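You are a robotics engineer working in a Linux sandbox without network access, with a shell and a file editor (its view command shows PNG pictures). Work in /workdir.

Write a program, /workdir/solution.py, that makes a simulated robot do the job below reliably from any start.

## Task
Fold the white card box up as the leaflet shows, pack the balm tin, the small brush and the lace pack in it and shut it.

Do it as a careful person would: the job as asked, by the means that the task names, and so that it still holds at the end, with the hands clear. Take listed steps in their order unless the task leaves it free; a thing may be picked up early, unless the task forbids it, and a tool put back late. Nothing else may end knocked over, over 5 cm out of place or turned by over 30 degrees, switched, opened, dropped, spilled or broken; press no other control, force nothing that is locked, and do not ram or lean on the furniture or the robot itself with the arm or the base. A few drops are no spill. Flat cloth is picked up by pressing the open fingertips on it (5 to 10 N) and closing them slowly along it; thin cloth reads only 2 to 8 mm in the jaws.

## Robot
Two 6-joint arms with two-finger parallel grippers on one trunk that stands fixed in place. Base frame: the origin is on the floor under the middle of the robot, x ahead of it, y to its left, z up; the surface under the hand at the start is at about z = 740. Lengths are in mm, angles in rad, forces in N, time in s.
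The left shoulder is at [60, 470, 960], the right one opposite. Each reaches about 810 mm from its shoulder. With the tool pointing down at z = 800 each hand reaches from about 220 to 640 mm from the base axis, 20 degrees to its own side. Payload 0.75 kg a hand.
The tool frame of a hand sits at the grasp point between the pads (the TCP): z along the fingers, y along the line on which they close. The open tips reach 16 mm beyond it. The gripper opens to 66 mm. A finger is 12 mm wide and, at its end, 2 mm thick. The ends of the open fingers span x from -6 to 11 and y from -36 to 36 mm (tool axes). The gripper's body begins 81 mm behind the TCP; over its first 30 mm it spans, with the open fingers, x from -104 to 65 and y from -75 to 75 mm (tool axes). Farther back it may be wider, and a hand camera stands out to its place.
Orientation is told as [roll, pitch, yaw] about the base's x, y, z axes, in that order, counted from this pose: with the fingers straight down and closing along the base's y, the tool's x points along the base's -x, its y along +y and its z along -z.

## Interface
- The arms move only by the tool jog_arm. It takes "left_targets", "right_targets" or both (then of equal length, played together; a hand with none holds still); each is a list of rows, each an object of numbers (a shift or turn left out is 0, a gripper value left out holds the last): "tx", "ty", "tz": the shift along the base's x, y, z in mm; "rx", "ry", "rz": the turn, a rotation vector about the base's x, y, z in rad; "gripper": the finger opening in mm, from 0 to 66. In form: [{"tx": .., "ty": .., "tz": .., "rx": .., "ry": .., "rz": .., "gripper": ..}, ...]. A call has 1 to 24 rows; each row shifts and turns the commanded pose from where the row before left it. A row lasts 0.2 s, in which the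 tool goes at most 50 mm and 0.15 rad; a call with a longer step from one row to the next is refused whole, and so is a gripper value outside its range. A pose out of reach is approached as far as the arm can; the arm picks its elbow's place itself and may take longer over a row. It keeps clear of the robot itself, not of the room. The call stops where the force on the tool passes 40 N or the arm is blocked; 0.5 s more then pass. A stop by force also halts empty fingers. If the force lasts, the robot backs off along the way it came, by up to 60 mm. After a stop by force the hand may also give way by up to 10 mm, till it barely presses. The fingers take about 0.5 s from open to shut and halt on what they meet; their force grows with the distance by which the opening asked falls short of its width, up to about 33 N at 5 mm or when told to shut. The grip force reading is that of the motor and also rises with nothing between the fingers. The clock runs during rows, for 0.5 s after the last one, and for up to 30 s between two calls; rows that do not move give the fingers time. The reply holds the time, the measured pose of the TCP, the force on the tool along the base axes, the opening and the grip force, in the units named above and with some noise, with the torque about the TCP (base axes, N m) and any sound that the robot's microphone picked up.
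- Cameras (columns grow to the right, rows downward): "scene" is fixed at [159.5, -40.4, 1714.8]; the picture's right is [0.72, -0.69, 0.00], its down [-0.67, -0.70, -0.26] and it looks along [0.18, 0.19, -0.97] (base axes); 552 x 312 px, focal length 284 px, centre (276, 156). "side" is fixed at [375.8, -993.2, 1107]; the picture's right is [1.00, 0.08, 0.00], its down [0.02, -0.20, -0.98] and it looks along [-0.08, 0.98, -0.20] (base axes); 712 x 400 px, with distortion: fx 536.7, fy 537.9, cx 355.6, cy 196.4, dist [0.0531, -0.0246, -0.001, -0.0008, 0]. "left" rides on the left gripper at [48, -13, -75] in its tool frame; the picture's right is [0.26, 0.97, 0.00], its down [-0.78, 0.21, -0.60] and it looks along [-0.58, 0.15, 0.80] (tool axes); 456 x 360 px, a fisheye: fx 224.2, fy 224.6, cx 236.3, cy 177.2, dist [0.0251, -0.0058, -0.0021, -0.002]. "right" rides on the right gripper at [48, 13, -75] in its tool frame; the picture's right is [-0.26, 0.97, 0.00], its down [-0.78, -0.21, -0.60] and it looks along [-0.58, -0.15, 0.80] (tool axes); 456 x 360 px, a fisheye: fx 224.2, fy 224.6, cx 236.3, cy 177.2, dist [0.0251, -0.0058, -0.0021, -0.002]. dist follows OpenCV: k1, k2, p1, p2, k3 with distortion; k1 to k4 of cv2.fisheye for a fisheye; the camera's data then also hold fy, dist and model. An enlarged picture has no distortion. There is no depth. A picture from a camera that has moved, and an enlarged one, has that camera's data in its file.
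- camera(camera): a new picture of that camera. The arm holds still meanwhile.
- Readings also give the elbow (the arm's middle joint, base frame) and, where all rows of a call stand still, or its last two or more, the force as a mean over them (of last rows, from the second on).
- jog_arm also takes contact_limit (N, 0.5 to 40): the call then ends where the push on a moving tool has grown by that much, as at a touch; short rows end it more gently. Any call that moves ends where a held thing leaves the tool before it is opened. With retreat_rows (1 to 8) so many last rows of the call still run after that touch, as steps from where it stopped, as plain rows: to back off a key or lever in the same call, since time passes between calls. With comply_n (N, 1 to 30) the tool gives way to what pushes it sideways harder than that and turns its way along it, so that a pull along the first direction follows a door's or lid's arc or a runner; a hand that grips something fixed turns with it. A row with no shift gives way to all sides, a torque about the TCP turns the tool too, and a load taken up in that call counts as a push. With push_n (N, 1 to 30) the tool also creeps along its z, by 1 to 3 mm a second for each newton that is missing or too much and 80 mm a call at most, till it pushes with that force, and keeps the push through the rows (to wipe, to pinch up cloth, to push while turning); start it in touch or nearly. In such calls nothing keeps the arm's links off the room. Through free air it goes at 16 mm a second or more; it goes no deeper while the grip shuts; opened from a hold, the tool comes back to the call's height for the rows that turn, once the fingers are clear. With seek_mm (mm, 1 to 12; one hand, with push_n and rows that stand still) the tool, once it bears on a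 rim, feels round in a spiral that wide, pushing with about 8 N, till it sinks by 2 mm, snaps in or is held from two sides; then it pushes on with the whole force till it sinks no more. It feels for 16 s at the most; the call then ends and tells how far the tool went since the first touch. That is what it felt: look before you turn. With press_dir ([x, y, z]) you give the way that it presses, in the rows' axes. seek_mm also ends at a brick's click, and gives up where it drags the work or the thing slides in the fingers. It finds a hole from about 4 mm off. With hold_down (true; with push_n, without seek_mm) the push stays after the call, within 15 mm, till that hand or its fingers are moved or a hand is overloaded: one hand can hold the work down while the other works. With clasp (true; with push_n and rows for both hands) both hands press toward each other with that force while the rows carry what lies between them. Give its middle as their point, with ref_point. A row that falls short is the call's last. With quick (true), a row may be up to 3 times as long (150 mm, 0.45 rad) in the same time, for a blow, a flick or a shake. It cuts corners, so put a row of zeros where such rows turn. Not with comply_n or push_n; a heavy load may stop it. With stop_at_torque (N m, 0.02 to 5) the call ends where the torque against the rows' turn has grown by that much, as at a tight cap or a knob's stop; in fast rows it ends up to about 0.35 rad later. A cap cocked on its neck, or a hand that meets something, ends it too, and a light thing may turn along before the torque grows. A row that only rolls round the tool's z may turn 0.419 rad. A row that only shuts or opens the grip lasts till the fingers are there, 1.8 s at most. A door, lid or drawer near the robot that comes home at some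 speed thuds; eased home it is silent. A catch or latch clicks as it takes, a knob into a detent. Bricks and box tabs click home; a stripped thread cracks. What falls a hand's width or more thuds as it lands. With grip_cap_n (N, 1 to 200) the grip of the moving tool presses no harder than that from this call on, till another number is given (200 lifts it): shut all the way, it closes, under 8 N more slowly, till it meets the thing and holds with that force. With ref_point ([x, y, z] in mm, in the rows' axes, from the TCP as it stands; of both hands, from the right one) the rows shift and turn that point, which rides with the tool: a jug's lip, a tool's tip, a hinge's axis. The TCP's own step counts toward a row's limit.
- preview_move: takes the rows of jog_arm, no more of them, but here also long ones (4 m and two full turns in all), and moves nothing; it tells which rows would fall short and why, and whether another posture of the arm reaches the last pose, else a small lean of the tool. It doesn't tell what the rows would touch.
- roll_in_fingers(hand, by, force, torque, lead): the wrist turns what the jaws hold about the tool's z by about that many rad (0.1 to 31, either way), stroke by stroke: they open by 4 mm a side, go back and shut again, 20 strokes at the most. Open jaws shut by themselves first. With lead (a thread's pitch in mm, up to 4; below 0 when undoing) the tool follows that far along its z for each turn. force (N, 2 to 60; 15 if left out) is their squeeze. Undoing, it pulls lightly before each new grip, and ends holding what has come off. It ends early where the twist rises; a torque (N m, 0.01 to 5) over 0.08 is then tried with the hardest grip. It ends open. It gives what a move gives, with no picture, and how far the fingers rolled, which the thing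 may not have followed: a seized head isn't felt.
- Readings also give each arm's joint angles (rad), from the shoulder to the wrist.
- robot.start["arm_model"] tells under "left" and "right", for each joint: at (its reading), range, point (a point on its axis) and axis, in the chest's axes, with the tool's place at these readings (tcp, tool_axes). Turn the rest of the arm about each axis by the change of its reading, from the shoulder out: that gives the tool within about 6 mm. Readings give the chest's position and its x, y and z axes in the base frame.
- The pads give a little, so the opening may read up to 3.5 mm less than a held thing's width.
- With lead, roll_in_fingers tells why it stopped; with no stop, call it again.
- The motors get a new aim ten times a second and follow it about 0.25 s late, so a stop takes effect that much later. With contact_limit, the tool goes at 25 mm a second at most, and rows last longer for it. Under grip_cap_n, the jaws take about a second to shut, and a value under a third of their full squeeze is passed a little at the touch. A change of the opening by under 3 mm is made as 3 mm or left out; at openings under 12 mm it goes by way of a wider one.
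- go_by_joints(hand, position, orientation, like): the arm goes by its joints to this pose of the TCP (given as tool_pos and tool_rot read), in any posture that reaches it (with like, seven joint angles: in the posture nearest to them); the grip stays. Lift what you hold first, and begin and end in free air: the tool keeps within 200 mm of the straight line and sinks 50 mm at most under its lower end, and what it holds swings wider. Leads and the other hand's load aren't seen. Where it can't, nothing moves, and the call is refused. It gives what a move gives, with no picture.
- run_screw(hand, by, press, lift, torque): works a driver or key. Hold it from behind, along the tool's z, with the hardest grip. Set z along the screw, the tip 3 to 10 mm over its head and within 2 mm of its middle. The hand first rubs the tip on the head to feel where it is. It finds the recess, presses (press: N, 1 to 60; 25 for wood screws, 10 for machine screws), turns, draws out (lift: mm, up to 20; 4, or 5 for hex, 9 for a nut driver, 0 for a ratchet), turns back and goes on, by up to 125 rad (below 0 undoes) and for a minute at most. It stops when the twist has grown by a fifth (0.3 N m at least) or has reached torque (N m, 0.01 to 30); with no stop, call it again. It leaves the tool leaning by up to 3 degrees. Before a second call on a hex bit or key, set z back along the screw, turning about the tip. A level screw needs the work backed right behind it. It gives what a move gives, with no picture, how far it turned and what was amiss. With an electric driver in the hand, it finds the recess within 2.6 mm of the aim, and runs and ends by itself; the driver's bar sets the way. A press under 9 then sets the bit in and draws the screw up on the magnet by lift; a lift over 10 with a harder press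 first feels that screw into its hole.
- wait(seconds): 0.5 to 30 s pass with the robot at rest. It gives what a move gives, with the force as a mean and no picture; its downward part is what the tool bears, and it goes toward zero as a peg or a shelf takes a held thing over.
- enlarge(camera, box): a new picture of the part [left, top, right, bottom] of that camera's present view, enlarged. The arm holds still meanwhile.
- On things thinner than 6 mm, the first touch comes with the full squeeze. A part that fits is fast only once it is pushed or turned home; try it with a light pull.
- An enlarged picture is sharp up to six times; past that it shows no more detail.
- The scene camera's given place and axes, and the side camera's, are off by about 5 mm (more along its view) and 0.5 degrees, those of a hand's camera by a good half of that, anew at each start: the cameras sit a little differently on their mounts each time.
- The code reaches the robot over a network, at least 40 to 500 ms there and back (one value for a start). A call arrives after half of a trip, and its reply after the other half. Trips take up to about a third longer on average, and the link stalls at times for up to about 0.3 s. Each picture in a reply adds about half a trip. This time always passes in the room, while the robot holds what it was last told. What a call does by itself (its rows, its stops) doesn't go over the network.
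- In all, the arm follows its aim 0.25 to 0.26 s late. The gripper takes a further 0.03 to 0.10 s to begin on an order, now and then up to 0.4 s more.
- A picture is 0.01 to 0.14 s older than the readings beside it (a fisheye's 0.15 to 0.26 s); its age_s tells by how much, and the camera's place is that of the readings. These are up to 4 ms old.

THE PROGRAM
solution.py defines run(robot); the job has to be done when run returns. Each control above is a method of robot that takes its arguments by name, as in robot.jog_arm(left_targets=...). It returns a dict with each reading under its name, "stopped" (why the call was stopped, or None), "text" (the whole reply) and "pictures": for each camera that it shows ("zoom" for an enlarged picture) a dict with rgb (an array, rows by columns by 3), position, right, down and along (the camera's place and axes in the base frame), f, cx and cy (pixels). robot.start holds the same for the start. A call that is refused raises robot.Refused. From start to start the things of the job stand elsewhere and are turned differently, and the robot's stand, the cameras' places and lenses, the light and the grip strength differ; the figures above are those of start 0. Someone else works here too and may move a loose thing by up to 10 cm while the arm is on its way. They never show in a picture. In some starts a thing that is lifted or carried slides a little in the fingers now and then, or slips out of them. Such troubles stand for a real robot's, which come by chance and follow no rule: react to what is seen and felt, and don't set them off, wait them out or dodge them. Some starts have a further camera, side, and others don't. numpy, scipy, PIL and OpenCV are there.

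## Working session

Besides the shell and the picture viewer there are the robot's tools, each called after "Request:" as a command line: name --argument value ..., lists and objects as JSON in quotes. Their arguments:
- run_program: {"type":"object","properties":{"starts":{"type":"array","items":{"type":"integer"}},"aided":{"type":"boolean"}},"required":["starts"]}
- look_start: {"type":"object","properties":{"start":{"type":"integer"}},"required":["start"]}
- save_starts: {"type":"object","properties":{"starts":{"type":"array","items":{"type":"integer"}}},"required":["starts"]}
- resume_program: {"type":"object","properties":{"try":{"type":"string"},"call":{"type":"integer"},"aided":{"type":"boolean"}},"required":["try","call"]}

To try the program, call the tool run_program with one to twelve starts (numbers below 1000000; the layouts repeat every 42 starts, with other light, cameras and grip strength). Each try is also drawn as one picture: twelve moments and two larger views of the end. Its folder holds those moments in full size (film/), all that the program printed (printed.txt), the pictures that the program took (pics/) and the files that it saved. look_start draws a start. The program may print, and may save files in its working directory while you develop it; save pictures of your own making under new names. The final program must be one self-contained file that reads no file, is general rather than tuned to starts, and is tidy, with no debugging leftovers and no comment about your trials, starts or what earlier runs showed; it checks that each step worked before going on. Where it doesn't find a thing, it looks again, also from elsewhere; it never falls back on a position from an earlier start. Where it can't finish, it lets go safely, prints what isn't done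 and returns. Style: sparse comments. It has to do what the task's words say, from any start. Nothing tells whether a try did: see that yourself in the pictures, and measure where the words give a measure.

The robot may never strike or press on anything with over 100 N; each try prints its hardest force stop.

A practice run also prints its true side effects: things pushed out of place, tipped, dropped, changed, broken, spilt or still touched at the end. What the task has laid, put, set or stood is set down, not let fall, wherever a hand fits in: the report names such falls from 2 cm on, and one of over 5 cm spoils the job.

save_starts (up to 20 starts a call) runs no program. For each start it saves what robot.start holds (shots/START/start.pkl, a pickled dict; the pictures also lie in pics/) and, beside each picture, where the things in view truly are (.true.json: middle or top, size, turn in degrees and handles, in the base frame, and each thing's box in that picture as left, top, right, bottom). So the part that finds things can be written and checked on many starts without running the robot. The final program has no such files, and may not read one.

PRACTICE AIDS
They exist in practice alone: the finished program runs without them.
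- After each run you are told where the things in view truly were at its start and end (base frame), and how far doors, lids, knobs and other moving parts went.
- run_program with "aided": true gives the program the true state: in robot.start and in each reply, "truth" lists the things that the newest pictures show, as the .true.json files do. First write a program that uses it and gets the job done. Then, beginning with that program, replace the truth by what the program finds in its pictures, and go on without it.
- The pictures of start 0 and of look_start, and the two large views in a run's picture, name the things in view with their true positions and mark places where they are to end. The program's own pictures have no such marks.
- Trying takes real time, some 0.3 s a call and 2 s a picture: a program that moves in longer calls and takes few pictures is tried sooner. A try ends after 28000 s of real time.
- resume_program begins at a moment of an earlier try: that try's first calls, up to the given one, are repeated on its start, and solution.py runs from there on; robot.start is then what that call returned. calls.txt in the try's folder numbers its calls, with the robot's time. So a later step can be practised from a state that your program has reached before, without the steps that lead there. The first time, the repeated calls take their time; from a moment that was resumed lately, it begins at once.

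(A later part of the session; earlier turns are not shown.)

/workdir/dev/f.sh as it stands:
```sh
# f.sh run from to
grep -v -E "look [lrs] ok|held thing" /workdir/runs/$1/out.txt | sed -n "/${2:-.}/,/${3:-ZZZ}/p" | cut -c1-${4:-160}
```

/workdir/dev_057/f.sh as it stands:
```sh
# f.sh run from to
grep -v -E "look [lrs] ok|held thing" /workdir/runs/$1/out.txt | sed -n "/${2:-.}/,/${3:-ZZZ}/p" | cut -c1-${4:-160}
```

```bash
cd /workdir/runs; for d in 060_* 059_* 058_* 057_start1*; do echo $d $(stat -c %y $d/mark_cal.pkl 2>/dev/null | cut -c12-19) $(stat -c %y $d/out.txt | cut -c12-19) $(wc -l < $d/calls.txt); done; tail -2 060_start14/calls.txt; cd ../dev; cat p64_things.py
```

```text
060_start11 14:00:47 14:38:29 1690
060_start14 14:00:09 14:43:35 1843
060_start16 14:01:19 14:50:30 2263
060_start17 14:00:07 14:43:55 1927
060_start2 14:00:54 14:51:59 2157
060_start20 14:01:22 14:48:55 2122
060_start22 14:00:12 14:45:33 1809
060_start30 14:00:16 14:48:06 1905
060_start35 14:00:41 14:42:56 1842
060_start39 14:01:27 14:47:12 1929
060_start5 14:01:31 14:42:58 1704
060_start6 14:00:45 14:47:29 1999
059_start11 13:39:10 68
058_start11 13:36:42 67
057_start10 11:53:57 12:53:43 1622
057_start11 11:53:55 12:59:36 1893
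057_start13 11:54:00 12:53:16 1588
057_start14 11:54:40 13:04:21 2060
1842 2395.3 s wait
1843 2395.5 s enlarge
BERTHS = {"small brush": (-22, -22), "lace pack": (-30, 26), "balm tin": (50, 16)}
HANDOVER = vec(320, -40)


def body_of(name):
    """Points on a thing's surface."""
    length, width, height = THINGS[name][0]
    P = block((-length / 2, length / 2), (-width / 2, width / 2), (-height, 0), 9)
    if name == "balm tin":
        P[:, :2] *= width / 2 / np.linalg.norm(P[:, :2], axis=1, keepdims=True).clip(width / 2)
    return P


class Carrier:
    """Finds, takes and sets down the things that are to be packed."""

    def __init__(self, cell):
        self.cell, self.misses = cell, []

    def spot(self, name, view, arm, reach):
        """Looks for a thing in a picture, round its last known place: on the table and on the box's floor."""
        cell, near = self.cell, self.cell.things[name][:3, 3]
        patch = Patch(view, cell.box.camera(view.pose, arm)[0], near[:2] - reach - 70, near[:2] + reach + 70, 1 + reach / 150)
        floor, *walls = card_polygons(cell.box.pose, cell.box.angles)
        seen = patch.known & ~patch.mask([patch.solid(n, T) for n, T in cell.things.items() if n != name], 3)
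        room = cell.bench.at(cell.bench.fixed[0], patch.xy)
        table, inside = seen & (room > 0) & ~patch.mask([floor] + walls, 4), seen & patch.mask([floor]) & ~patch.mask(walls, 2)
        bare = (room > 10) & (patch.xy[..., 0] > cell.bench.front + 15)
        pose, fit = None, 0
        for patch.known, ground, settle, lift in ((table, table & bare, patch.on_table, 0), (inside, inside, patch.on_card, 2 * HALF)):
            if ground.sum() > 200:
                settle(ground)
                found, quality = patch.find(name, near, reach)
                if DEV.get("both"): say(name, lift, fmt(found), "%.2f" % quality)
                if quality > fit:
                    pose, fit = raised(found, lift), quality
        if fit > 0.42:
            cell.things[name] = pose
        if fit: trace_thing(name, pose, fit, arm)
        return fit > 0.42

    def search(self, name):
        """Looks for a thing from above in ever wider circles, then with the hands' cameras."""
        cell = self.cell
        cell.park(*cell.arms)
        for reach in (40, 160, 400):
            if self.spot(name, cell.scene(cell.things[name][:3, 3], 2 * reach + 160), None, reach):
                return True
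        for arm in cell.arms:
            above = stance(planar(350, -130 * HANDED[arm.hand], 90), (0, 0, 260))
            arm.travel(arm.tipped(above), 66, cell.headroom(), 15)
            found = self.spot(name, arm.picture(), arm, 260)
            cell.park(arm)
            if found:
                return True
        return False

    def is_packed(self, name, slack=0.0):
        """Whether a thing lies in the box and leaves room for the lid's wings and flap."""
        x, y, _ = apply(inv(self.cell.box.pose), footprint(name, self.cell.things[name])).T
        return max(abs(x).max() - 85, -56 - y.min(), y.max() - 69) < slack

    def others(self, name):
        return np.vstack([apply(T, body_of(n)) for n, T in self.cell.things.items() if n != name])

    def round_about(self, name):
        box = self.cell.box
        card = apply(box.pose, card_points(box.angles))
        return np.r_[self.others(name), card[card[:, 2] > TABLE + 5]]

    def grasps(self, name, most=22):
        """Ways to hold a thing, in its own frame, priced for taking it where it lies."""
        here, ways = self.cell.things[name], []
        round_one = name == "balm tin"
        headings, leans = (np.arange(0, 360, 30), (0, -12, 12)) if round_one else ((90, 270), (0, -6, 6, -13, 13, -20, 20))
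        near = cKDTree(apply(inv(here), self.round_about(name)))
        for arm in self.cell.arms:
            best = []
            for lean, pitch in grid(leans, (0, -15, 15, -28, 28, -40, 40)):
                moves = [Move(arm, [stance(planar(0, 0, heading, 0), (0, 0, 1 + abs(lean) / 2 + abs(pitch) / 12), lean, pitch)], 60,
                              (lean / 7) ** 2 + (pitch / 22) ** 2, heading=heading) for heading in headings]
                for move in moves:
                    missed = sum(hand is arm and far < 15 and angle < 12 for hand, T in self.misses
                                 for far, angle in [gap(T, here @ move.poses[0])])
                    move.price += nearness(near, move.points(), 5) + max(0, 8 - move.points(60)[:, 2].min()) + 4 * missed
                    move.price = self.cell.cost(move, here[None], False)[0]
                best += sorted(moves, key=lambda move: move.price)[:2]
            ways += sorted(best, key=lambda move: move.price)[:most]
        return ways

    def stowing(self, name):
        """Ways to set a thing down at its berth in the box."""
        moves = []
        for grasp in self.grasps(name):
            for heading in (90, 270):
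                berth = planar(*BERTHS[name], heading - grasp.heading, HALF)
                moves.append(Move(grasp.arm, berth @ grasp.poses, THINGS[name][0][1] + 6, grasp.price, grasp=grasp, berth=berth))
        box = self.cell.box
        return alone(keep_off(keep_off(moves, card_points(box.angles), 6, 20), apply(inv(box.pose), self.others(name)), 3, 0))

    def into_box(self, name):
        move, = self.cell.choose(self.stowing(name))
        return move.grasp, self.cell.box.pose @ move.berth

    def aside(self, name, swept=None, toward=None):
        """The grasp and the free spot that together cost least, and that cost."""
        goals, prices = self.free_spots(name, swept, toward)
        options = [(prices + self.cell.cost(move, goals, False), move) for move in self.grasps(name, 12)]
        costs, move = min(options, key=lambda option: option[0].min())
        return move, goals[costs.argmin()], costs.min()

    def away(self, name, swept):
        """Out of the box's way at once, or by way of a spot where the other hand can take over."""
        direct, here = self.aside(name, swept), self.cell.things[name]
        if direct[2] < 9 or np.linalg.norm(here[:2, 3] - HANDOVER) < 130:
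            return direct
        move, goal, cost = self.aside(name, toward=HANDOVER)
        self.cell.things[name] = goal
        cost += self.aside(name, swept)[2]
        self.cell.things[name] = here
        return min(direct, (move, goal, cost), key=lambda plan: plan[2])

    def free_spots(self, name, swept, toward):
        """Places on the bare table, clear of the other things and of the card, and their prices."""
        bench, box, here = self.cell.bench, self.cell.box, self.cell.things[name]
        spots = grid(np.arange(bench.front + 27, 700, 16.0), np.arange(-420, 480, 16.0), np.arange(0, 360, 30.0))
        spots = spots[bench.at(bench.room, spots) > 30]
        places = np.array([planar(*p) for p in spots])
        rim = block(*[(-a / 2, a / 2) for a in vec(*THINGS[name][0][:2]) + (0, 30)], (0, 0), 20)
        P = spread_over(places, rim)
        taken = bench.covered_by(np.r_[self.others(name), apply(box.pose, card_points(box.angles) * 1.1)])
        room = np.minimum(bench.at(np.minimum(bench.room, -taken - 14), P), P[..., 0] - bench.front).min(1)
        reach = np.min([np.linalg.norm(spots[:, :2] - at[:2], axis=1) for at in SHOULDER.values()], 0)
        way = np.linalg.norm(spots[:, :2] - (here[:2, 3] if toward is None else toward), axis=1)
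        prices = ((14 - room).clip(0) / 5) ** 2 + (way + 2.5 * (reach - 540).clip(0)) / (170 if toward is None else 40)
        if swept is not None:
            prices += ((bench.at(swept, P).max(1) + 26).clip(0) / 9) ** 2
        keep = np.argsort(prices)[:900]
        return places[keep], prices[keep]

    def take(self, name, planner):
        """Picks a thing up for the goal that the planner gives; tells the grasp and the goal."""
        cell, width, sought = self.cell, THINGS[name][0][1], False
        for _ in range(8):
            here = cell.things[name]
            move, goal = planner()[:2]
            arm, T = move.arm, move.poses[0]
            cell.park(arm.other)
            arm.travel(raised(here @ T, 70), 66, cell.headroom(), 6)
            sought = not self.spot(name, arm.picture(), arm, 50) and not sought
            if sought:
                if not self.search(name):
                    raise Stuck(f"the {name} can't be found")
                continue
            turned = (yaw_of(cell.things[name]) - yaw_of(here) + 90) % 180 - 90
            cell.things[name] = frame(turn(EZ, yaw_of(here) + turned * (name != "balm tin")), cell.things[name][:3, 3])
            if gap(here, cell.things[name])[0] > 25 or gap(here, cell.things[name])[1] > 20:
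                continue
            here = cell.things[name]
            arm.go(raised(here @ T, 26), min(66, width + 24), 2)
            if arm.go(raised(here @ T, 6), within=2.5, tries=2):
                arm.press(7, 14, here @ T)
            if arm.pose[2, 3] < (here @ T)[2, 3] + 5:
                arm.grip(0, 25)
                trace("taken", arm, here)
                if arm.loaded() and arm.width < width + 5:
                    return arm, inv(here) @ arm.pose, goal
                arm.grip(66)
            self.misses.append((arm, here @ T))
            arm.nudge(70 * EZ)
        raise Stuck(f"the {name} can't be picked up")

    def height_between(self, name, start, goal):
        """How high a thing has to be lifted on its way, for its own sake and for the hand's."""
        bench, P, reach = self.cell.bench, self.round_about(name), THINGS[name][0][0] / 2
        line = np.linspace(start[:2, 3], goal[:2, 3], 30)
        spare = np.interp(cKDTree(line).query(P[:, :2])[0], (reach + 12, reach + 40, 130, 150), (0, 90, 90, 300))
        fixed = bench.at(bench.fixed[1], line[:, None] + grid(*[(-reach / 2, 0, reach / 2)] * 2))
        return max(10, min(fixed.max(), 80), (P[:, 2] - TABLE - spare).max()) + 13

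    def carry(self, name, planner):
        """Moves a thing to the planner's goal; False if it is lost on the way."""
        arm, T, goal = self.take(name, planner)
        level = TABLE + T[2, 3] + self.height_between(name, self.cell.things[name], goal)
        T[:2, 3] -= (T[:2, 3] @ unit(T[:2, 1])) * unit(T[:2, 1])
        last, down = arm.pose, goal @ T
        for move in (lambda: arm.go(raised(last, level - last[2, 3]), within=4, tries=3),
                     lambda: arm.travel(raised(down, level - down[2, 3]), None, level, 3),
                     lambda: arm.go(raised(down, 13), within=2.5, tries=3),
                     lambda: arm.press(max(arm.force[2], 2) + 5, 24, down)):
            move()
            trace("carried", arm, goal)
            if not arm.loaded():
                say(now(), "LOST", name)
                arm.nudge(40 * EZ, 66)
                return False
        self.cell.things[name] = goal
        arm.grip(max(arm.width, THINGS[name][0][1] - 3) + 8)
        arm.play([arm.pose @ frame(p=-25 * EZ), raised(arm.pose @ frame(p=-50 * EZ), 40)])
        return True

    def stays(self, name, swept):
        """Whether a thing is clear of the swept area, or less in the way there than anywhere else."""
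        depth = self.cell.bench.at(swept, apply(self.cell.things[name], body_of(name))).max()
        if depth < -14 or depth > 30:
            return depth < 0
        move, _, cost = self.away(name, swept)
        return cost - move.price > 8 + ((depth + 14) / 8) ** 2

    def clear(self, points):
        """Sets aside the things that lie near these points."""
        swept = self.cell.bench.covered_by(points)
        for name in sorted(THINGS, key=lambda n: self.cell.things[n][1, 3]):
            for _ in range(4):
                if self.stays(name, swept):
                    break
                self.carry(name, lambda: self.away(name, swept))
                self.search(name)
```

```bash
cd /workdir/dev; for s in 20 16 17 39 30; do echo == $s; sh f.sh 060_start$s . "MARK packed" 150 | grep -v -E "squeezed|curled" ; done
```

```text
== 20
MARK cal 48
MARK room 234
#234 shift (343 255 27) (395 120 27) 36.5
#339 shift (376 122 23) (395 120 23) 23.0
#390 STOP 1 (left hand): the force on the tool 
#427 shift (380 116 22) (380 180 0) 3.2
sideR #257 0 17 25 32 32 41 65 64 74 78 79 79 #556 f1 p0.0 (395 124 25) (345 186 -0)
MARK sideR 556
#556 shift (345 186 -0) (380 195 0) 2.6
sideL #575 -0 17 29/25 37 68 80 83 #720 f1 p0.0 (381 194 0) (435 181 4)
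MARK sideL 720
#736 shift (446 179 3) (440 255 9) 2.7
#828 shift (463 258 9) (440 270 9) 2.4
wingL #725 -0 17 17 34 80 86/97 97 #848 f0 p0.0 (435 181 4) (440 269 9)
MARK wingL 848
#963 STOP 1 (left hand): the force on the tool 
wingR #851 -0 13 26 38 66 86 93 #1007 f1 p-0.5 (440 269 9) (429 253 19)
MARK wingR 1007
#1067 shift (446 210 18) (425 225 0) 2.2
flap #1011 -0 11 23 29 29 47 63 #1136 f1 p0.0 (428 254 19) (429 211 -0)
MARK flap 1136
inner #1140 0 3 14 21 27 41 53 #1307 f0 p0.0 (429 211 -0) (427 255 -1)
MARK inner 1307
#1310 bent 82 77 96 93 62 52 [] inner=51 flap=63 sideR=77 wingR=92 sideL=82 fearL=-3 bearL=-3 wingL=96 | 420 252 742 -1 0
#1313 shift (427 254 -1) (350 30 -9) 8.3
#1348 look r BAD 29/85 err 5 8 1
#1348 ear fearR 0 est 0 true 1 12.0 0.0  | 346 23 741 -9 0
#1363 ear fearR 1 est 48 true 49 12.0 0.0 sideR=73 fearR=49 | 347 22 741 -9 0
#1382 ear fearR 2 est 89 true 88 12.0 0.0 sideR=76 fearR=88 | 347 21 741 -9 0
MARK fearR 1383
#1389 look l BAD 85/162 err 10 -1 0
#1401 ear fearL 0 est -4 true -3 12.0 1.0  | 346 25 741 -9 0
#1413 ear fearL 1 est 49 true 49 12.0 1.0 fearL=49 | 347 25 741 -9 0
#1430 ear fearL 2 est 89 true 90 12.0 1.0 sideL=80 fearL=90 | 348 24 741 -9 0
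MARK fearL 1431
#1438 look r BAD 14/222 err 11 -2 -0
#1454 ear bearL 0 est -3 true -3 -0.0 1.0  | 348 36 741 -8 0
#1467 ear bearL 1 est 51 true 50 -0.0 1.0 sideL=82 bearL=50 | 349 37 741 -8 0
#1481 ear bearL 2 est 89 true 88 -0.0 1.0 sideL=80 bearL=88 | 349 37 742 -8 0
MARK bearL 1482
#1502 ear bearR 0 est -2 true -1 -12.0 0.0  | 350 39 742 -8 0
#1515 ear bearR 1 est 48 true 47 -12.0 0.0 bearR=47 | 350 40 742 -8 1
#1531 ear bearR 2 est 87 true 88 -12.0 0.0 bearR=88 | 350 40 742 -8 0
MARK bearR 1532
MARK ears 1541
#1541 shift (359 40 -8) (365 75 -27) 8.5
#1574 front est -0 52 sideL=83 | 358 74 741 -27 0
#1589 front est 42 26 front=42 inner=25 | 360 74 741 -27 0
#1652 TEXT ['heard: click, click']
MARK front 1676
#1676 shift (363 77 -27) (350 30 0) 2.3
#1742 stood 25 12 62 flap=64 | 345 23 741 1 0
MARK stood 1742
#1745 small brush cost 2.1
#1789 small brush [-23.4 -21.6  11.5] -179.0
#1792 lace pack cost 5.0
#1830 lace pack [-31.6  22.6  10.5] -180.0
#1833 balm tin cost 4.9
#1877 balm tin [47.  14.  11.5] 89.0
MARK packed 1880
#1890 pinned [  0.7 -68.1  19.1] w8.3 g33 Fz5 | lid=10 | 345 21 741 0 0
#1898 upright [ 0.6 74.6 82.9] w55.2 g0 Fz4 | back=88 lid=22 | 345 21 741 0 0
#1903 rolled [ -1.7 -70.1  44.5] w18.4 g14 Fz-11 | back=90 lid=14 bearR=90 bearL=90 | 346 19 781 0 17
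#1909 STOP 4 (right hand): the arm was blocked; 
#1910 unpinned [-36.9  33.2  58.3] w55.0 g0 Fz1 | inner=102 bearR=92 bearL=93 | 358 -17 777 17 28
#1917 lid seen -39 ?2.4 top=74 inner=105 back=56 lid=10 bearR=88 bearL=88 | 359 -6 741 12 0
#1917 shift (366 -3 12) (365 -30 0) 1.6
#1931 look r BAD 13/79 err 7 4 -0 fearR 81/90?1 fearL 81/90?1
#1931 look r BAD 24/77 err 7 4 -0 fearR 81/90?1 fearL 81/90?1
#1944 pinned [ -0.  -66.2  20.3] w8.3 g33 Fz5 | back=40 | 358 -33 741 0 0
#1954 upright [ 1.2 74.2 82.8] w55.2 g0 Fz2 | back=90 lid=19 bearR=90 bearL=90 | 357 -33 741 0 0
#1959 rolled [  0.4 -69.4  44.7] w16.3 g2 Fz-9 | top=72 inner=107 back=54 bearR=88 | 364 -36 805 3 40
#1965 STOP 3 (right hand): the arm was blocked (
#1966 unpinned [-16.8  45.9  55.4] w55.2 g0 Fz1 | bearL=88 | 367 -70 789 19 30
#1973 lid seen -39 ?2.5 lid=11 | 371 -56 741 9 0
#1973 shift (378 -53 9) (380 -30 -9) 1.6
#1995 STOP 2 (right hand): the force on the tool
#1997 STOP 1 (right hand): the force on the tool
#1999 pinned [  4.7 -56.2  50.6] w0.0 g26 Fz2 | front=50 top=51 inner=71 back=40 fearL=94 | 375 -34 741 -10 0
#2009 upright [ 2.2 73.9 84.6] w55.2 g0 Fz2 | back=90 lid=18 | 375 -35 741 -10 0
#2014 rolled [  4.1 -64.8  55.6] w12.7 g0 Fz28 | top=43 inner=80 back=86 | 372 -42 742 -9 0
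#2020 unpinned [-1.4 51.6 58.5] w55.2 g0 Fz2 | front=41 top=45 inner=72 back=72 lid=25 fearR=86 fearL=86 | 354 -86 741 -12 0
#2027 tucked [ -0.6 -48.2  84.4] w0.0 g24 Fz2 | sideR=82 | 354 -88 741 -12 0
#2038 left, beyond 0.45 Fz 2 front=46 inner=70 back=66 lid=23 | 352 -101 741 -10 0
#2052 look s BAD 126/388 err 19 74 1 top 79/44?1 inner 100/70?1 lid 50/20?12 sideR 89/81?0 fearR 50/88?2 fearL 114/86?2
#2052 look s BAD 139/316 err 19 74 1 top 79/44?1 inner 100/70?1 back 88/47?1 lid 92/20?3 flap 87/63?2 sideR 89/81?0 fearR 50/88?2 fearL 114/86?2
#2052 look s BAD 316/527 err 19 74 1 top 79/44?1 inner 100/70?1 lid 50/20?12 sideR 89/81?0 fearR 50/88?2 fearL 114/86?2
#2052 look s BAD 149/277 err 19 74 1 top 79/44?1 inner 100/70?1 back 88/47?1 lid 92/20?3 flap 87/63?2 sideR 89/81?0 fearR 50/88?2 fearL 114/86?2
#2052 look s BAD 316/527 err 19 74 1 top 79/44?1 inner 100/70?1 lid 50/20?12 sideR 89/81?0 fearR 50/88?2 fearL 114/86?2
#2053 look s BAD 241/553 err 19 74 1 top 79/44?1 inner 100/70?1 lid 50/20?12 sideR 89/81?0 fearR 50/88?2 fearL 114/86?2
#2054 look s BAD 211/418 err 19 74 1 top 79/44?1 inner 100/70?6 fearR 50/88?6 fearL 114/86?6
#2055 look s BAD 226/417 err 19 74 1 top 79/44?1 fearR 50/88?14
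#2056 lid seen 0 ?4.3 back=47 lid=20 fearR=88 sideL=83 | 351 -102 741 -10 0
#2056 shift (369 -51 -10) (365 -30 0) 1.6
#2060 look r BAD 36/78 err 9 54 -0 top 79/44?1 lid 50/20?4 fearR 55/88?4 fearL 99/86?3
#2060 look r BAD 38/108 err 9 54 -0 top 79/44?1 lid 50/20?4 fearR 55/88?4 fearL 99/86?3
#2063 look s BAD 232/463 err 9 54 -0 top 79/44?1 lid 50/20?4 fearR 55/88?4 fearL 99/86?3
#2064 look s BAD 183/337 err 9 54 -0 top 79/44?1 lid 50/20?7 fearR 55/88?7
#2070 look r BAD 23/64 err 12 50 -0 front 60/47?3 top 79/44?1 back 33/47?4 lid 57/20?4 fearR 56/88?3 fearL 94/86?3
#2093 pinned [ -0.  -67.1  46.1] w15.4 g0 Fz9 | front=28 top=49 inner=74 sideR=86 fearR=78 fearL=81 | 361 -9 741 0 0
#2095 STOP 4 (left hand): the force on the tool 
#2096 STOP 2 (left hand): the force on the tool 
#2097 STOP 3 (left hand): the force on the tool 
#2098 STOP 3 (left hand): the force on the tool 
#2099 STOP 7 (left hand): the force on the tool 
#2101 unpinned [  9.3  84.9 130.8] w15.6 g0 Fz-1 | front=35 top=44 inner=70 back=2 lid=112 flap=72 fearR=82 bearR=129 wingR=97 fearL=83 bearL=127 wing
#2108 look s BAD 0/305 err 145 -613 7 front 41/48?2 top 79/38?1 back 56/26?10 sideR 87/73?1 fearL 102/78?2
#2108 look s BAD 0/244 err 145 -613 7 front 41/48?2 top 79/38?1 back 88/26?1 lid 92/60?3 flap 87/65?2 sideR 87/73?1 fearL 102/78?2
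#2108 look s BAD 17/259 err 145 -613 7 front 41/48?2 top 79/38?1 back 56/26?10 sideR 87/73?1 fearL 102/78?2
#2108 look s BAD 17/255 err 145 -613 7 front 41/48?2 top 79/38?1 back 88/26?1 lid 92/60?3 flap 87/65?2 sideR 87/73?1 fearL 102/78?2
#2108 look s BAD 17/259 err 145 -613 7 front 41/48?2 top 79/38?1 back 56/26?10 sideR 87/73?1 fearL 102/78?2
#2109 look s BAD 0/305 err 145 -613 7 front 41/48?2 top 79/38?1 back 56/26?10 sideR 87/73?1 fearL 102/78?2
#2110 look s BAD 0/341 err 145 -613 7 top 79/38?1 back 56/26?12 fearL 102/78?6
#2111 look s BAD 22/241 err 145 -613 7 top 79/38?1
#2112 look s BAD 0/305 err 145 -613 7 top 79/38?1
#2112 STUCK the box can't be made out
END front=48 top=38 inner=61 back=26 lid=60 flap=65 sideR=73 fearR=73 bearR=88 wingR=92 sideL=78 fearL=78 bearL=88 wingL=97 | 302 594 741 -7 0 [ -21.8
== 16
MARK cal 48
MARK room 216
#227 STOP 1 (left hand): the force on the tool 
#240 shift (520 259 0) (440 240 0) 3.0
sideL #220 -0 16 15 27 33 72 81 84 #398 f1 p-0.5 (511 261 0) (485 216 -2)
MARK sideL 398
#398 shift (485 216 -2) (440 255 9) 3.1
sideR #417 0 20 29 35 58 72 78 80 #613 f1 p0.0 (439 253 9) (397 251 1)
MARK sideR 613
#623 STOP 1 (left hand): the force on the tool 
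#665 STOP 1 (left hand): the force on the tool 
#671 STOP 2 (left hand): the force on the tool 
wingL #617 -0 2 7 17 36 77 104/95 #752 f0 p0.0 (396 252 1) (437 249 1)
MARK wingL 752
wingR #755 -0 13 20 27 30 31 41/38 65 91 #965 f1 p-0.5 (437 249 1) (407 233 13)
MARK wingR 965
flap #969 -0 12 28 38 61 #1045 f1 p0.0 (407 233 13) (416 199 12)
MARK flap 1045
#1045 shift (416 199 12) (410 195 -36) 1.9
inner #1064 0 9 17 25 31 37 56 #1219 f0 p0.0 (411 196 -36) (428 237 -36)
MARK inner 1219
#1222 bent 82 78 94 92 61 54 [] inner=53 flap=61 sideR=78 wingR=90 sideL=83 fearL=-5 bearL=-5 wingL=94 | 434 242 742 -36 0
#1225 shift (428 237 -36) (365 0 0) 8.1
#1263 ear fearR 0 est -3 true -0 12.0 0.0  | 375 -2 741 1 0
#1278 ear fearR 1 est 52 true 50 12.0 0.0 sideR=76 fearR=50 | 376 -3 741 1 0
#1296 ear fearR 2 est 89 true 88 12.0 0.0 fearR=88 | 377 -3 741 1 0
MARK fearR 1297
#1303 look l BAD 58/177 err -3 -14 -0
#1322 look r BAD 6/132 err -14 5 -1
#1322 ear fearL 0 est -5 true -5 12.0 0.0  | 377 2 741 1 0
#1335 ear fearL 1 est 43 true 43 12.0 0.0 fearL=43 | 378 1 741 1 0
#1350 ear fearL 2 est 86 true 85 12.0 0.0 sideL=81 fearL=85 | 378 1 741 1 0
#1366 ear fearL 3 est 92 true 91 12.0 0.0 fearL=91 | 379 0 741 1 0
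MARK fearL 1367
#1373 look r BAD 2/182 err -1 -13 0
#1388 ear bearL 0 est -5 true -5 -0.0 1.0  | 375 14 741 2 0
#1402 ear bearL 1 est 50 true 48 -0.0 1.0 sideL=84 bearL=48 | 375 15 741 2 0
#1417 ear bearL 2 est 85 true 85 -0.0 1.0 sideL=80 bearL=85 | 375 15 742 2 0
#1431 ear bearL 3 est 91 true 91 -0.0 1.0 sideL=77 bearL=91 | 375 16 742 2 0
MARK bearL 1432
#1453 ear bearR 0 est -0 true -0 -12.0 1.0  | 375 15 741 1 0
#1468 ear bearR 1 est 47 true 46 -12.0 1.0 sideR=74 bearR=46 | 376 16 742 1 0
#1484 ear bearR 2 est 88 true 88 -12.0 1.0 sideR=76 bearR=88 | 376 17 741 1 0
MARK bearR 1485
MARK ears 1494
#1516 front est 0 49  | 378 11 741 1 0
#1529 front est 54 34 front=43 inner=23 | 379 10 741 2 0
#1540 STOP 2 (right hand): the force on the tool
#1543 STOP 2 (right hand): the force on the tool
#1562 look l BAD 124/250 err -12 -7 -0 top 58/-5?2 inner 121/22?2 sideR 89/69?2 sideL 89/75?2
#1562 look l BAD 124/249 err -12 -7 -0 top 58/-5?2 inner 121/22?2 sideR 89/69?2 sideL 89/75?2
#1565 STOP 1 (left hand): the force on the tool 
#1614 shift (375 19 4) (380 30 -27) 6.9
#1629 look l BAD 58/128 err -5 -7 -1 front 40/50?1 top 38/0?4 inner 75/27?4 sideL 67/84?3
#1629 look l BAD 61/129 err -5 -7 -1 front 40/50?1 top 38/0?4 inner 75/27?4 sideL 67/84?3
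#1632 look s BAD 288/485 err -5 -7 -1 front 40/50?1 top 38/0?4 inner 75/27?4 sideL 67/84?3
#1655 look r BAD 51/86 err -8 -3 -1 top 37/0?4
#1655 front est 35 61 front=50 top=0 inner=27 sideR=68 sideL=84 | 389 30 741 -27 0
#1674 STOP 1 (right hand): the force on the tool
#1728 STOP 1 (left hand): the force on the tool 
#1756 front est 52 109 front=52 top=35 inner=73 back=0 sideR=80 fearR=87 bearR=86 sideL=84 fearL=88 | 388 36 741 -25 0
#1815 TEXT ['heard: click, click']
MARK front 1827
#1882 stood 5 -4 62  | 390 33 742 -27 0
#1882 shift (384 35 -28) (350 30 0) 2.2
#1924 look l BAD 4/125 err -11 -8 0
#1949 stood 24 2 64 flap=66 | 360 41 741 1 0
MARK stood 1949
#1952 shift (353 40 1) (320 -60 0) 14.1
#1965 small brush cost 3.1
#2011 small brush [-24.4 -20.6  11.5] -180.0
#2014 lace pack cost 8.6
#2057 lace pack [-27.5  26.5  10.5] 179.0
#2060 balm tin cost 3.5
#2080 LOST balm tin
#2084 spot balm  s q0.19 580 -228 -8 err 70 -77 40
#2086 balm tin [182.3 -98.2   8.5] 131.0
#2089 balm tin cost 0.5
#2126 balm tin [55.2 12.  11.5] 138.0
MARK packed 2129
#2140 pinned [ -1.2 -69.8  19.2] w8.3 g30 Fz1 | sideL=89 | 327 -57 742 1 0
#2151 upright [ 0.8 75.2 82.7] w54.7 g0 Fz4 | inner=102 back=68 lid=48 bearR=88 | 330 -60 741 0 0
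#2156 rolled [ -2.1 -69.   44.9] w20.2 g16 Fz-6 | top=77 back=70 lid=56 | 330 -57 764 2 8
#2163 unpinned [-8.8 53.3 53. ] w54.7 g0 Fz0 | back=74 lid=46 flap=61 | 329 -95 741 2 0
#2170 tucked [  0.4 -49.5  84.6] w0.0 g23 Fz2 | back=63 lid=39 | 330 -111 741 1 0
#2183 left, beyond 0.32 Fz 2 back=58 lid=37 | 331 -125 741 2 0
#2197 lid seen -11 ?3.4 back=46 lid=33 flap=66 | 331 -126 741 2 0
#2207 pinned [  0.3 -67.3  46.8] w16.0 g0 Fz0 |  | 331 -126 741 2 0
#2218 unpinned [-0.4 55.9 56.6] w55.4 g0 Fz2 | back=90 lid=52 bearR=90 | 330 -129 741 2 0
#2226 tucked [  0.1 -50.1  83.5] w0.0 g23 Fz4 | back=84 lid=68 flap=113 | 328 -133 741 2 0
#2240 left, beyond 0.00 Fz 5 back=87 lid=85 flap=92 | 333 -126 741 2 0
#2254 look s BAD 113/268 err -8 -1 -0 back 56/88?10 lid 50/94?12 flap 60/86?10
#2258 lid seen 93 ?2.2 lid=94 flap=86 | 332 -127 741 2 0
#2261 front strip 0.03
END front=90 top=76 inner=103 back=88 lid=94 flap=86 sideR=89 fearR=90 bearR=90 wingR=89 sideL=90 fearL=90 bearL=90 wingL=94 | 332 -127 741 2 0 [-26. 
== 17
MARK cal 48
MARK room 138
#284 STOP 9 (left hand): the force on the tool 
sideL #142 -0 15 25 34 69 79 82 #288 f0 p0.0 (425 257 28) (467 260 31)
MARK sideL 288
#305 STOP 1 (left hand): the force on the tool 
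sideR #291 0 -0 17 26 31 62 73 78 81 #526 f1 p0.0 (467 260 31) (425 243 26)
MARK sideR 526
#526 shift (425 243 26) (425 240 -9) 2.2
#551 STOP 1 (left hand): the force on the tool 
#626 STOP 2 (left hand): the force on the tool 
#659 STOP 2 (left hand): the force on the tool 
#674 shift (497 218 -22) (455 240 -9) 2.4
wingL #544 0 13/8 32/28 79/77 79 83/78 83/78 96 #722 f0 p0.0 (424 242 -9) (464 240 -9)
MARK wingL 722
#740 STOP 1 (left hand): the force on the tool 
wingR #725 -0 -3/0 12/17 21/26 35 67 88 #905 f1 p-0.5 (465 239 -9) (458 226 3)
MARK wingR 905
flap #909 0 2 20 28 49 #994 f1 p0.0 (456 227 3) (458 167 2)
MARK flap 994
#994 shift (458 167 2) (455 165 -36) 1.9
inner #1012 0 13 20 27 39 56 #1152 f0 p0.0 (455 166 -36) (472 202 -37)
MARK inner 1152
#1155 bent 80 80 95 88 47 56 [] inner=54 flap=49 sideR=80 wingR=87 sideL=81 wingL=94 | 472 201 742 -37 0
#1158 shift (472 202 -37) (380 15 -9) 7.9
#1194 ear fearR 0 est 0 true 1 12.0 0.0  | 384 11 741 -8 0
#1209 ear fearR 1 est 54 true -0 12.0 0.0 inner=50 sideR=82 | 380 6 741 -11 0
#1228 ear fearR 2 est -0 true -0 12.0 0.0  | 381 6 741 -11 0
#1242 ear fearR 3 est 46 true 47 12.0 0.0 sideR=72 fearR=47 | 381 5 741 -11 0
#1262 ear fearR 4 est 82 true 79 12.0 0.0 sideR=82 fearR=79 | 390 12 741 -6 0
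#1279 ear fearR 5 est 93 true 90 12.0 0.0 sideR=80 fearR=90 | 390 12 741 -6 0
MARK fearR 1280
#1286 look l BAD 11/158 err -0 -8 0 inner 36/49?4 sideL 91/81?2
#1304 look r BAD 49/126 err -7 5 -1 inner 37/49?4
#1304 ear fearL 0 est 1 true -0 12.0 0.0  | 388 16 741 -6 0
#1317 ear fearL 1 est 44 true 43 12.0 0.0 fearL=43 | 388 15 741 -6 0
#1331 ear fearL 2 est 87 true 86 12.0 0.0 sideL=78 fearL=86 | 389 15 741 -6 0
MARK fearL 1332
#1339 look r BAD 15/178 err -0 -7 0 inner 37/49?4
#1355 look l BAD 98/194 err -8 -3 -0 inner 5/49?2
#1355 ear bearL 0 est -0 true -0 -0.0 1.0  | 388 25 742 -5 0
#1370 ear bearL 1 est 49 true 46 -0.0 1.0 sideL=82 bearL=46 | 389 26 741 -5 0
#1385 ear bearL 2 est 87 true 86 -0.0 1.0 sideL=78 bearL=86 | 389 26 742 -5 0
MARK bearL 1386
#1409 ear bearR 0 est -2 true -1 -24.0 0.0  | 390 29 741 -6 0
#1422 ear bearR 1 est 51 true 51 -24.0 0.0 bearR=51 | 391 31 741 -5 0
#1437 ear bearR 2 est 86 true 88 -24.0 0.0 sideR=79 bearR=88 | 391 32 741 -5 0
MARK bearR 1438
MARK ears 1447
#1447 shift (387 27 -6) (380 30 -27) 6.9
#1482 front est -0 50 sideL=82 | 383 28 741 -26 0
#1496 front est 43 21 front=43 inner=19 | 385 27 741 -27 0
#1552 TEXT ['heard: click, click']
MARK front 1576
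#1602 look l BAD 26/100 err -5 -5 -0 top 79/90?1 inner 100/89?1 fearR 79/90?2 fearL 79/90?2
#1627 stood 22 3 66 back=25 flap=66 | 367 31 741 -25 0
MARK stood 1627
#1630 small brush cost 8.2
#1667 small brush [-21.6 -15.7  11.5] -1.0
#1670 lace pack cost 25.5
#1719 look s BAD 45/349 err 5 -36 1 top 79/90?1 inner 100/90?1 fearR 79/90?1 fearL 79/90?1
#1720 lace pack [  15.8 -192.4    7.5] 108.0
#1723 shift (377 65 -25) (335 30 0) 7.6
#1736 lace pack cost 2.1
#1773 lace pack [-29.7  19.5  10.5] 0.0
#1776 balm tin cost 3.9
#1821 balm tin [52.2 12.1 11.5] 84.0
#1824 spot balm  s q0.27 408 83 -8 err 22 42 87
#1825 spot balm  s q0.29 325 46 -8 err -61 5 87
#1826 spot balm  s q0.39 216 117 -8 err -170 76 87
MARK packed 1832
#1841 pinned [  2.2 -66.5  21.1] w8.5 g33 Fz5 | inner=91 | 335 29 741 1 0
#1852 upright [-0.8 74.  83. ] w54.9 g0 Fz3 | back=90 lid=19 bearR=90 bearL=90 | 335 29 742 1 1
#1857 rolled [ -2.5 -67.1  44.8] w14.6 g1 Fz-1 | top=88 back=51 lid=5 bearR=88 bearL=87 | 343 24 805 -1 40
#1864 unpinned [-28.4  33.5  59.4] w55.0 g0 Fz3 | inner=93 back=46 | 304 -3 906 7 46
#1871 tucked [  4.  -50.9  83. ] w8.6 g33 Fz-1 | back=54 | 344 38 856 2 48
#1885 left, beyond 1.00 Fz 7 top=75 inner=104 back=90 bearR=90 bearL=90 | 335 3 849 2 31
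#1892 tucked [  2.2 -49.   86.8] w8.7 g32 Fz4 | back=51 bearR=88 bearL=87 | 342 40 862 3 50
#1906 left, beyond 1.00 Fz 6 top=67 inner=111 back=90 bearR=90 bearL=90 | 330 0 847 2 31
#1913 look s BAD 0/277 err 60 431 0 lid 50/5?12 fearR 80/90?1 fearL 80/90?1
#1913 look s BAD 0/275 err 60 431 0 back 88/45?1 lid 92/5?3 flap 87/66?2 fearR 80/90?1 fearL 80/90?1
#1913 look s BAD 0/263 err 60 431 0 lid 50/5?12 fearR 80/90?1 fearL 80/90?1
#1913 look s BAD 1/279 err 60 431 0 back 88/45?1 lid 92/5?3 flap 87/66?2 fearR 80/90?1 fearL 80/90?1
#1913 look s BAD 0/263 err 60 431 0 lid 50/5?12 fearR 80/90?1 fearL 80/90?1
#1914 look s BAD 0/277 err 60 430 0 lid 50/5?12 fearR 80/90?1 fearL 80/90?1
#1915 look s BAD 0/277 err 60 430 0 lid 50/5?13
#1916 look s BAD 0/254 err 60 430 0 lid 50/5?18
#1917 look s BAD 0/277 err 60 430 0 lid 50/5?18
#1917 STUCK the box can't be made out
#1922 TEXT ['heard: thud']
END front=90 top=74 inner=105 back=45 lid=2 flap=66 sideR=89 fearR=90 bearR=87 wingR=86 sideL=89 fearL=90 bearL=86 wingL=94 | 274 -418 743 -2 3 [-22.8
== 39
MARK cal 48
MARK room 186
#232 shift (475 259 25) (440 270 25) 5.5
#330 shift (465 272 24) (425 240 0) 2.8
#366 STOP 2 (left hand): the force on the tool 
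#407 shift (458 233 1) (425 225 0) 2.7
#438 STOP 2 (left hand): the force on the tool 
sideL #191 -0 18 28 28 35 66 78 77 78 80 80 80 #452 f1 p0.0 (463 259 25) (445 219 2)
MARK sideL 452
sideR #457 0 4 21 29 37 63 72 77 79 80 #696 f1 p0.0 (445 219 2) (368 242 -7)
MARK sideR 696
wingL #700 -0 11 32 64 95 #797 f0 p0.0 (368 242 -7) (398 233 -11)
MARK wingL 797
#908 STOP 3 (left hand): the force on the tool 
#981 STOP 1 (left hand): the force on the tool 
wingR #801 -0 -0 18 23 36 40/37 46/43 73 89 #998 f1 p-0.5 (398 233 -11) (355 213 9)
MARK wingR 998
flap #1002 0 8 8 15 23 32 57 #1112 f0 p0.0 (354 213 9) (381 124 9)
MARK flap 1112
#1112 shift (381 124 9) (380 120 -36) 1.9
inner #1131 0 13 21 26 36 51/48 #1289 f0 p0.0 (380 121 -37) (398 140 -36)
MARK inner 1289
#1292 bent 80 79 93 89 56 50 [] inner=48 flap=57 sideR=78 wingR=88 sideL=80 wingL=95 | 398 135 742 -36 0
#1295 shift (399 139 -36) (380 30 -18) 7.6
#1334 look r BAD 77/133 err -2 9 0
#1334 ear fearR 0 est -0 true -0 12.0 0.0  | 380 21 741 -18 0
#1350 ear fearR 1 est 48 true 48 12.0 0.0 sideR=72 fearR=48 | 381 20 741 -18 0
#1365 ear fearR 2 est 92 true 91 12.0 0.0 sideR=76 fearR=91 | 381 19 741 -18 0
MARK fearR 1366
#1372 look l BAD 54/149 err 7 -3 1
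#1390 ear fearL 0 est -0 true -0 12.0 1.0  | 381 24 741 -17 0
#1401 ear fearL 1 est 50 true 50 12.0 1.0 fearL=50 | 382 23 741 -17 0
#1416 ear fearL 2 est 89 true 90 12.0 1.0 sideL=76 fearL=90 | 382 23 741 -17 0
MARK fearL 1417
#1424 look r BAD 62/176 err 6 1 0
#1438 ear bearL 0 est -1 true -0 -0.0 1.0  | 381 31 741 -17 0
#1450 ear bearL 1 est 54 true 52 -0.0 1.0 sideL=81 bearL=52 | 381 32 741 -17 0
#1463 ear bearL 2 est 90 true 89 -0.0 1.0 sideL=77 bearL=89 | 381 32 742 -17 0
MARK bearL 1464
#1464 shift (385 35 -17) (365 15 0) 6.3
#1501 ear bearR 0 est -0 true -0 -12.0 1.0 sideL=81 | 363 10 742 0 0
#1517 ear bearR 1 est 48 true 48 -12.0 1.0 sideR=72 bearR=48 | 363 11 742 0 0
#1534 ear bearR 2 est 92 true 92 -12.0 1.0 bearR=92 | 363 11 742 0 0
MARK bearR 1535
MARK ears 1544
#1565 front est -0 44  | 365 6 741 0 0
#1580 front est 42 23 front=43 inner=21 | 368 6 741 1 0
#1611 look l BAD 108/321 err -8 3 0
#1611 look l BAD 107/320 err -8 3 0
#1642 TEXT ['heard: click, click']
MARK front 1658
#1705 stood 24 10 62 flap=66 | 384 4 741 1 0
MARK stood 1705
#1708 small brush cost 4.3
#1754 small brush [-21.  -20.   11.5] 5.0
#1757 lace pack cost 1.4
#1800 lace pack [-31.6  25.6  10.5] -180.0
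#1803 balm tin cost 3.3
#1847 balm tin [52.3 17.1 11.5] 167.0
MARK packed 1850
#1860 pinned [ -0.1 -67.5  19.5] w8.3 g33 Fz5 | inner=100 lid=7 bearR=90 bearL=85 | 384 6 741 1 0
#1871 upright [ 0.1 73.9 83.2] w54.6 g0 Fz2 | back=90 lid=18 bearL=90 | 384 6 741 1 0
#1876 rolled [ -1.  -69.3  43. ] w15.3 g1 Fz-3 | top=78 back=50 lid=10 | 393 2 804 1 38
#1883 unpinned [-32.5  30.8  58.3] w54.7 g0 Fz3 | inner=103 back=44 | 361 -21 908 10 47
#1891 tucked [  3.8 -52.8  83.7] w8.5 g33 Fz2 |  | 391 17 858 6 49
#1905 left, beyond 0.03 Fz 6 top=68 inner=112 back=47 | 380 -23 858 6 42
#1908 STOP 5 (left hand): the force on the tool 
#1910 STOP 6 (left hand): the force on the tool 
#1915 look s BAD 32/334 err 124 413 1 top 79/60?1 inner 100/120?1 lid 50/8?12
#1915 look s BAD 32/262 err 124 413 1 top 79/60?1 inner 100/120?1 back 88/41?1 lid 92/8?3 flap 87/66?2
#1915 look s BAD 60/314 err 124 413 1 top 79/60?1 inner 100/120?1 lid 50/8?12
#1915 look s BAD 60/249 err 124 413 1 top 79/60?1 inner 100/120?1 back 88/41?1 lid 92/8?3 flap 87/66?2
#1915 look s BAD 60/314 err 124 413 1 top 79/60?1 inner 100/120?1 lid 50/8?12
#1916 look s BAD 0/357 err 125 414 1 top 79/60?1 inner 100/120?1 lid 50/8?12
#1917 look s BAD 53/309 err 125 414 1 top 79/60?1 inner 100/120?6 lid 50/8?13
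#1918 look s BAD 14/350 err 125 414 1 top 79/60?1
#1919 look s BAD 84/331 err 125 414 1 top 79/60?1
#1919 STUCK the box can't be made out
#1924 TEXT ['heard: thud, thud, thud']
END front=53 top=43 inner=69 back=41 lid=8 flap=64 sideR=82 fearR=86 bearR=90 wingR=87 sideL=85 fearL=87 bearL=89 wingL=94 | 272 -434 743 0 1 [-4.  47
== 30
MARK cal 48
MARK room 131
#236 STOP 7 (left hand): the force on the tool 
sideL #135 -0 4 21 33 71 82 #241 f1 p-0.5 (392 186 -25) (438 157 -23)
MARK sideL 241
#241 shift (438 157 -23) (365 165 -9) 3.1
#298 STOP 1 (left hand): the force on the tool 
#485 shift (314 183 -15) (365 165 -9) 3.0
sideR #261 0 7 24 31 37 63 74 79 79 79 80 #533 f1 p0.0 (365 167 -9) (368 165 -9)
MARK sideR 533
wingL #537 -0 12 34 61 89 #626 f0 p0.0 (368 165 -9) (398 152 -14)
MARK wingL 626
#645 STOP 1 (left hand): the force on the tool 
wingR #629 -0 -0 17 26 28 30 32 27 38/35 43/40 67 80 91 #958 f1 p0.0 (399 152 -14) (364 138 5)
MARK wingR 958
#972 STOP 1 (left hand): the force on the tool 
flap #962 -0 1 7 12 26 32 62 #1084 f0 p0.0 (362 138 5) (382 62 5)
MARK flap 1084
#1084 shift (382 62 5) (395 105 -45) 2.1
#1207 shift (429 137 -47) (425 135 -36) 2.0
inner #1103 0 -1 11 19 25 25 37/32 53/50 #1290 f0 p0.0 (397 107 -46) (433 138 -36)
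MARK inner 1290
#1293 bent 81 79 87 91 61 51 [] inner=50 flap=63 sideR=78 wingR=90 sideL=82 wingL=87 | 432 135 742 -36 0
#1296 shift (433 137 -36) (365 -15 0) 7.2
#1335 look r BAD 76/127 err -1 8 -1
#1335 ear fearR 0 est -0 true -1 12.0 0.0  | 369 -22 741 0 0
#1352 ear fearR 1 est 50 true 49 12.0 0.0 fearR=49 | 369 -24 741 -1 0
#1367 ear fearR 2 est 90 true 90 12.0 0.0 fearR=90 | 369 -25 741 -1 0
MARK fearR 1368
#1374 look l BAD 2/153 err 7 -11 0
#1393 look r BAD 71/148 err -2 6 -0
#1393 ear fearL 0 est -0 true -0 12.0 0.0  | 368 -19 741 -1 0
#1409 ear fearL 1 est 46 true 45 12.0 0.0 fearL=45 | 369 -20 741 -1 0
#1427 ear fearL 2 est 91 true 90 12.0 0.0 sideL=77 fearL=90 | 369 -20 741 -1 0
MARK fearL 1428
#1434 look r BAD 2/169 err 6 -13 -1
#1447 ear bearL 0 est -1 true -0 -0.0 1.0  | 366 -6 741 0 0
#1462 ear bearL 1 est 54 true 52 -0.0 1.0 sideL=82 bearL=52 | 367 -5 741 0 0
#1476 ear bearL 2 est 90 true 89 -0.0 1.0 sideL=78 bearL=89 | 367 -5 742 0 0
MARK bearL 1477
#1495 ear bearR 0 est -0 true -0 -12.0 1.0  | 368 -4 741 0 0
#1510 ear bearR 1 est 54 true 53 -12.0 1.0 bearR=53 | 366 -1 741 1 0
#1527 ear bearR 2 est 91 true 91 -12.0 1.0 bearR=91 | 366 -1 742 1 0
MARK bearR 1528
MARK ears 1537
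#1558 look r BAD 87/154 err -1 5 -0
#1558 front est 0 47  | 368 -7 741 1 0
#1573 front est 33 44 front=44 inner=22 | 370 -9 741 1 0
#1592 STOP 1 (right hand): the force on the tool
#1635 TEXT ['heard: click, click']
MARK front 1656
#1705 stood 25 12 65 lid=13 flap=66 | 372 -6 741 1 0
MARK stood 1705
#1708 small brush cost 0.8
#1760 small brush [-28.4 -20.5  11.5] -1.0
#1763 lace pack cost 67.3
#1895 STUCK the lace pack can't be picked up
END front=89 top=84 inner=95 back=24 lid=13 flap=66 sideR=89 fearR=90 bearR=90 wingR=89 sideL=89 fearL=90 bearL=88 wingL=87 | 372 -7 741 1 0 [247.4 -3
```

```bash
cd /workdir/dev; cat d32.py; cat lib.py | head -40; cat ed.py; cat mk.sh
```

```text
exec(open('lib.py').read())
j=load('056_start16/mark_cal.pkl')['job']
for a in j.arms: a.offsets=j.box.x[PART[a.hand]]
c=Carrier(j); here=j.things['lace pack']
for m in c.grasps('lace pack',4):
    T=here@m.poses[0]; print(m.arm.hand,'%.1f'%m.price,m.heading,'strain %.1f'%m.arm.strain([T]),'bump %.1f'%j.bump(m,here[None],False)[0],T[:3,2].round(2).tolist(),m.arm.solve(T).round(2).tolist(),np.linalg.norm(apply(T,-216*EZ)-SHOULDER[m.arm.hand]))
import glob,pickle,sys,time,json,os
os.makedirs('/tmp/w',exist_ok=True); sys.path.insert(0,'/workdir/dev'); os.chdir('/tmp/w')
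for f in sorted(glob.glob('/workdir/dev/p[0-9]*.py'))+['/workdir/dev/t_dev.py','/workdir/dev/t_draw.py']: exec(compile(open(f).read(),f,'exec'))
from mont import mont
say=print; Tracker.update=_update
class FakeArm(Arm):
    def __init__(s,hand,offsets=np.zeros(6)): s.hand=hand; s.clicks=0; s.offsets=offsets
    def note(s,r): Arm.note(s,{**r,'text':''})
FL,FR=FakeArm('left'),FakeArm('right')
def truth(s):
    T={}
    for f in glob.glob(f'/workdir/shots/{s}/pics/*.true.json'):
        for t in json.load(open(f))['things']: T[t['name']]=t
    return T
def load(path):
    class U(pickle.Unpickler):
        def persistent_load(s,n): return globals()[n]
    return U(open(glob.glob('/workdir/runs/'+path)[0],'rb')).load()
def fmt(T): return '(%.0f %.0f %.0f)'%(*T[:2,3],yaw_of(T))
def sub(f,a,b):
    f='/workdir/dev/'+f; s=open(f).read(); assert a in s,(f,a[:60]); open(f,'w').write(s.replace(a,b))
def cut(f,a,b,new):
    f='/workdir/dev/'+f; s=open(f).read(); i=s.index(a); j=s.index(b,i+1) if b else len(s); open(f,'w').write(s[:i]+new+s[j:])
cd /workdir/dev; cat p[0-9]*.py t_dev.py $1 > ../solution.py; python3 -m pyflakes ../solution.py 2>/dev/null | head; python3 -m py_compile ../solution.py
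```

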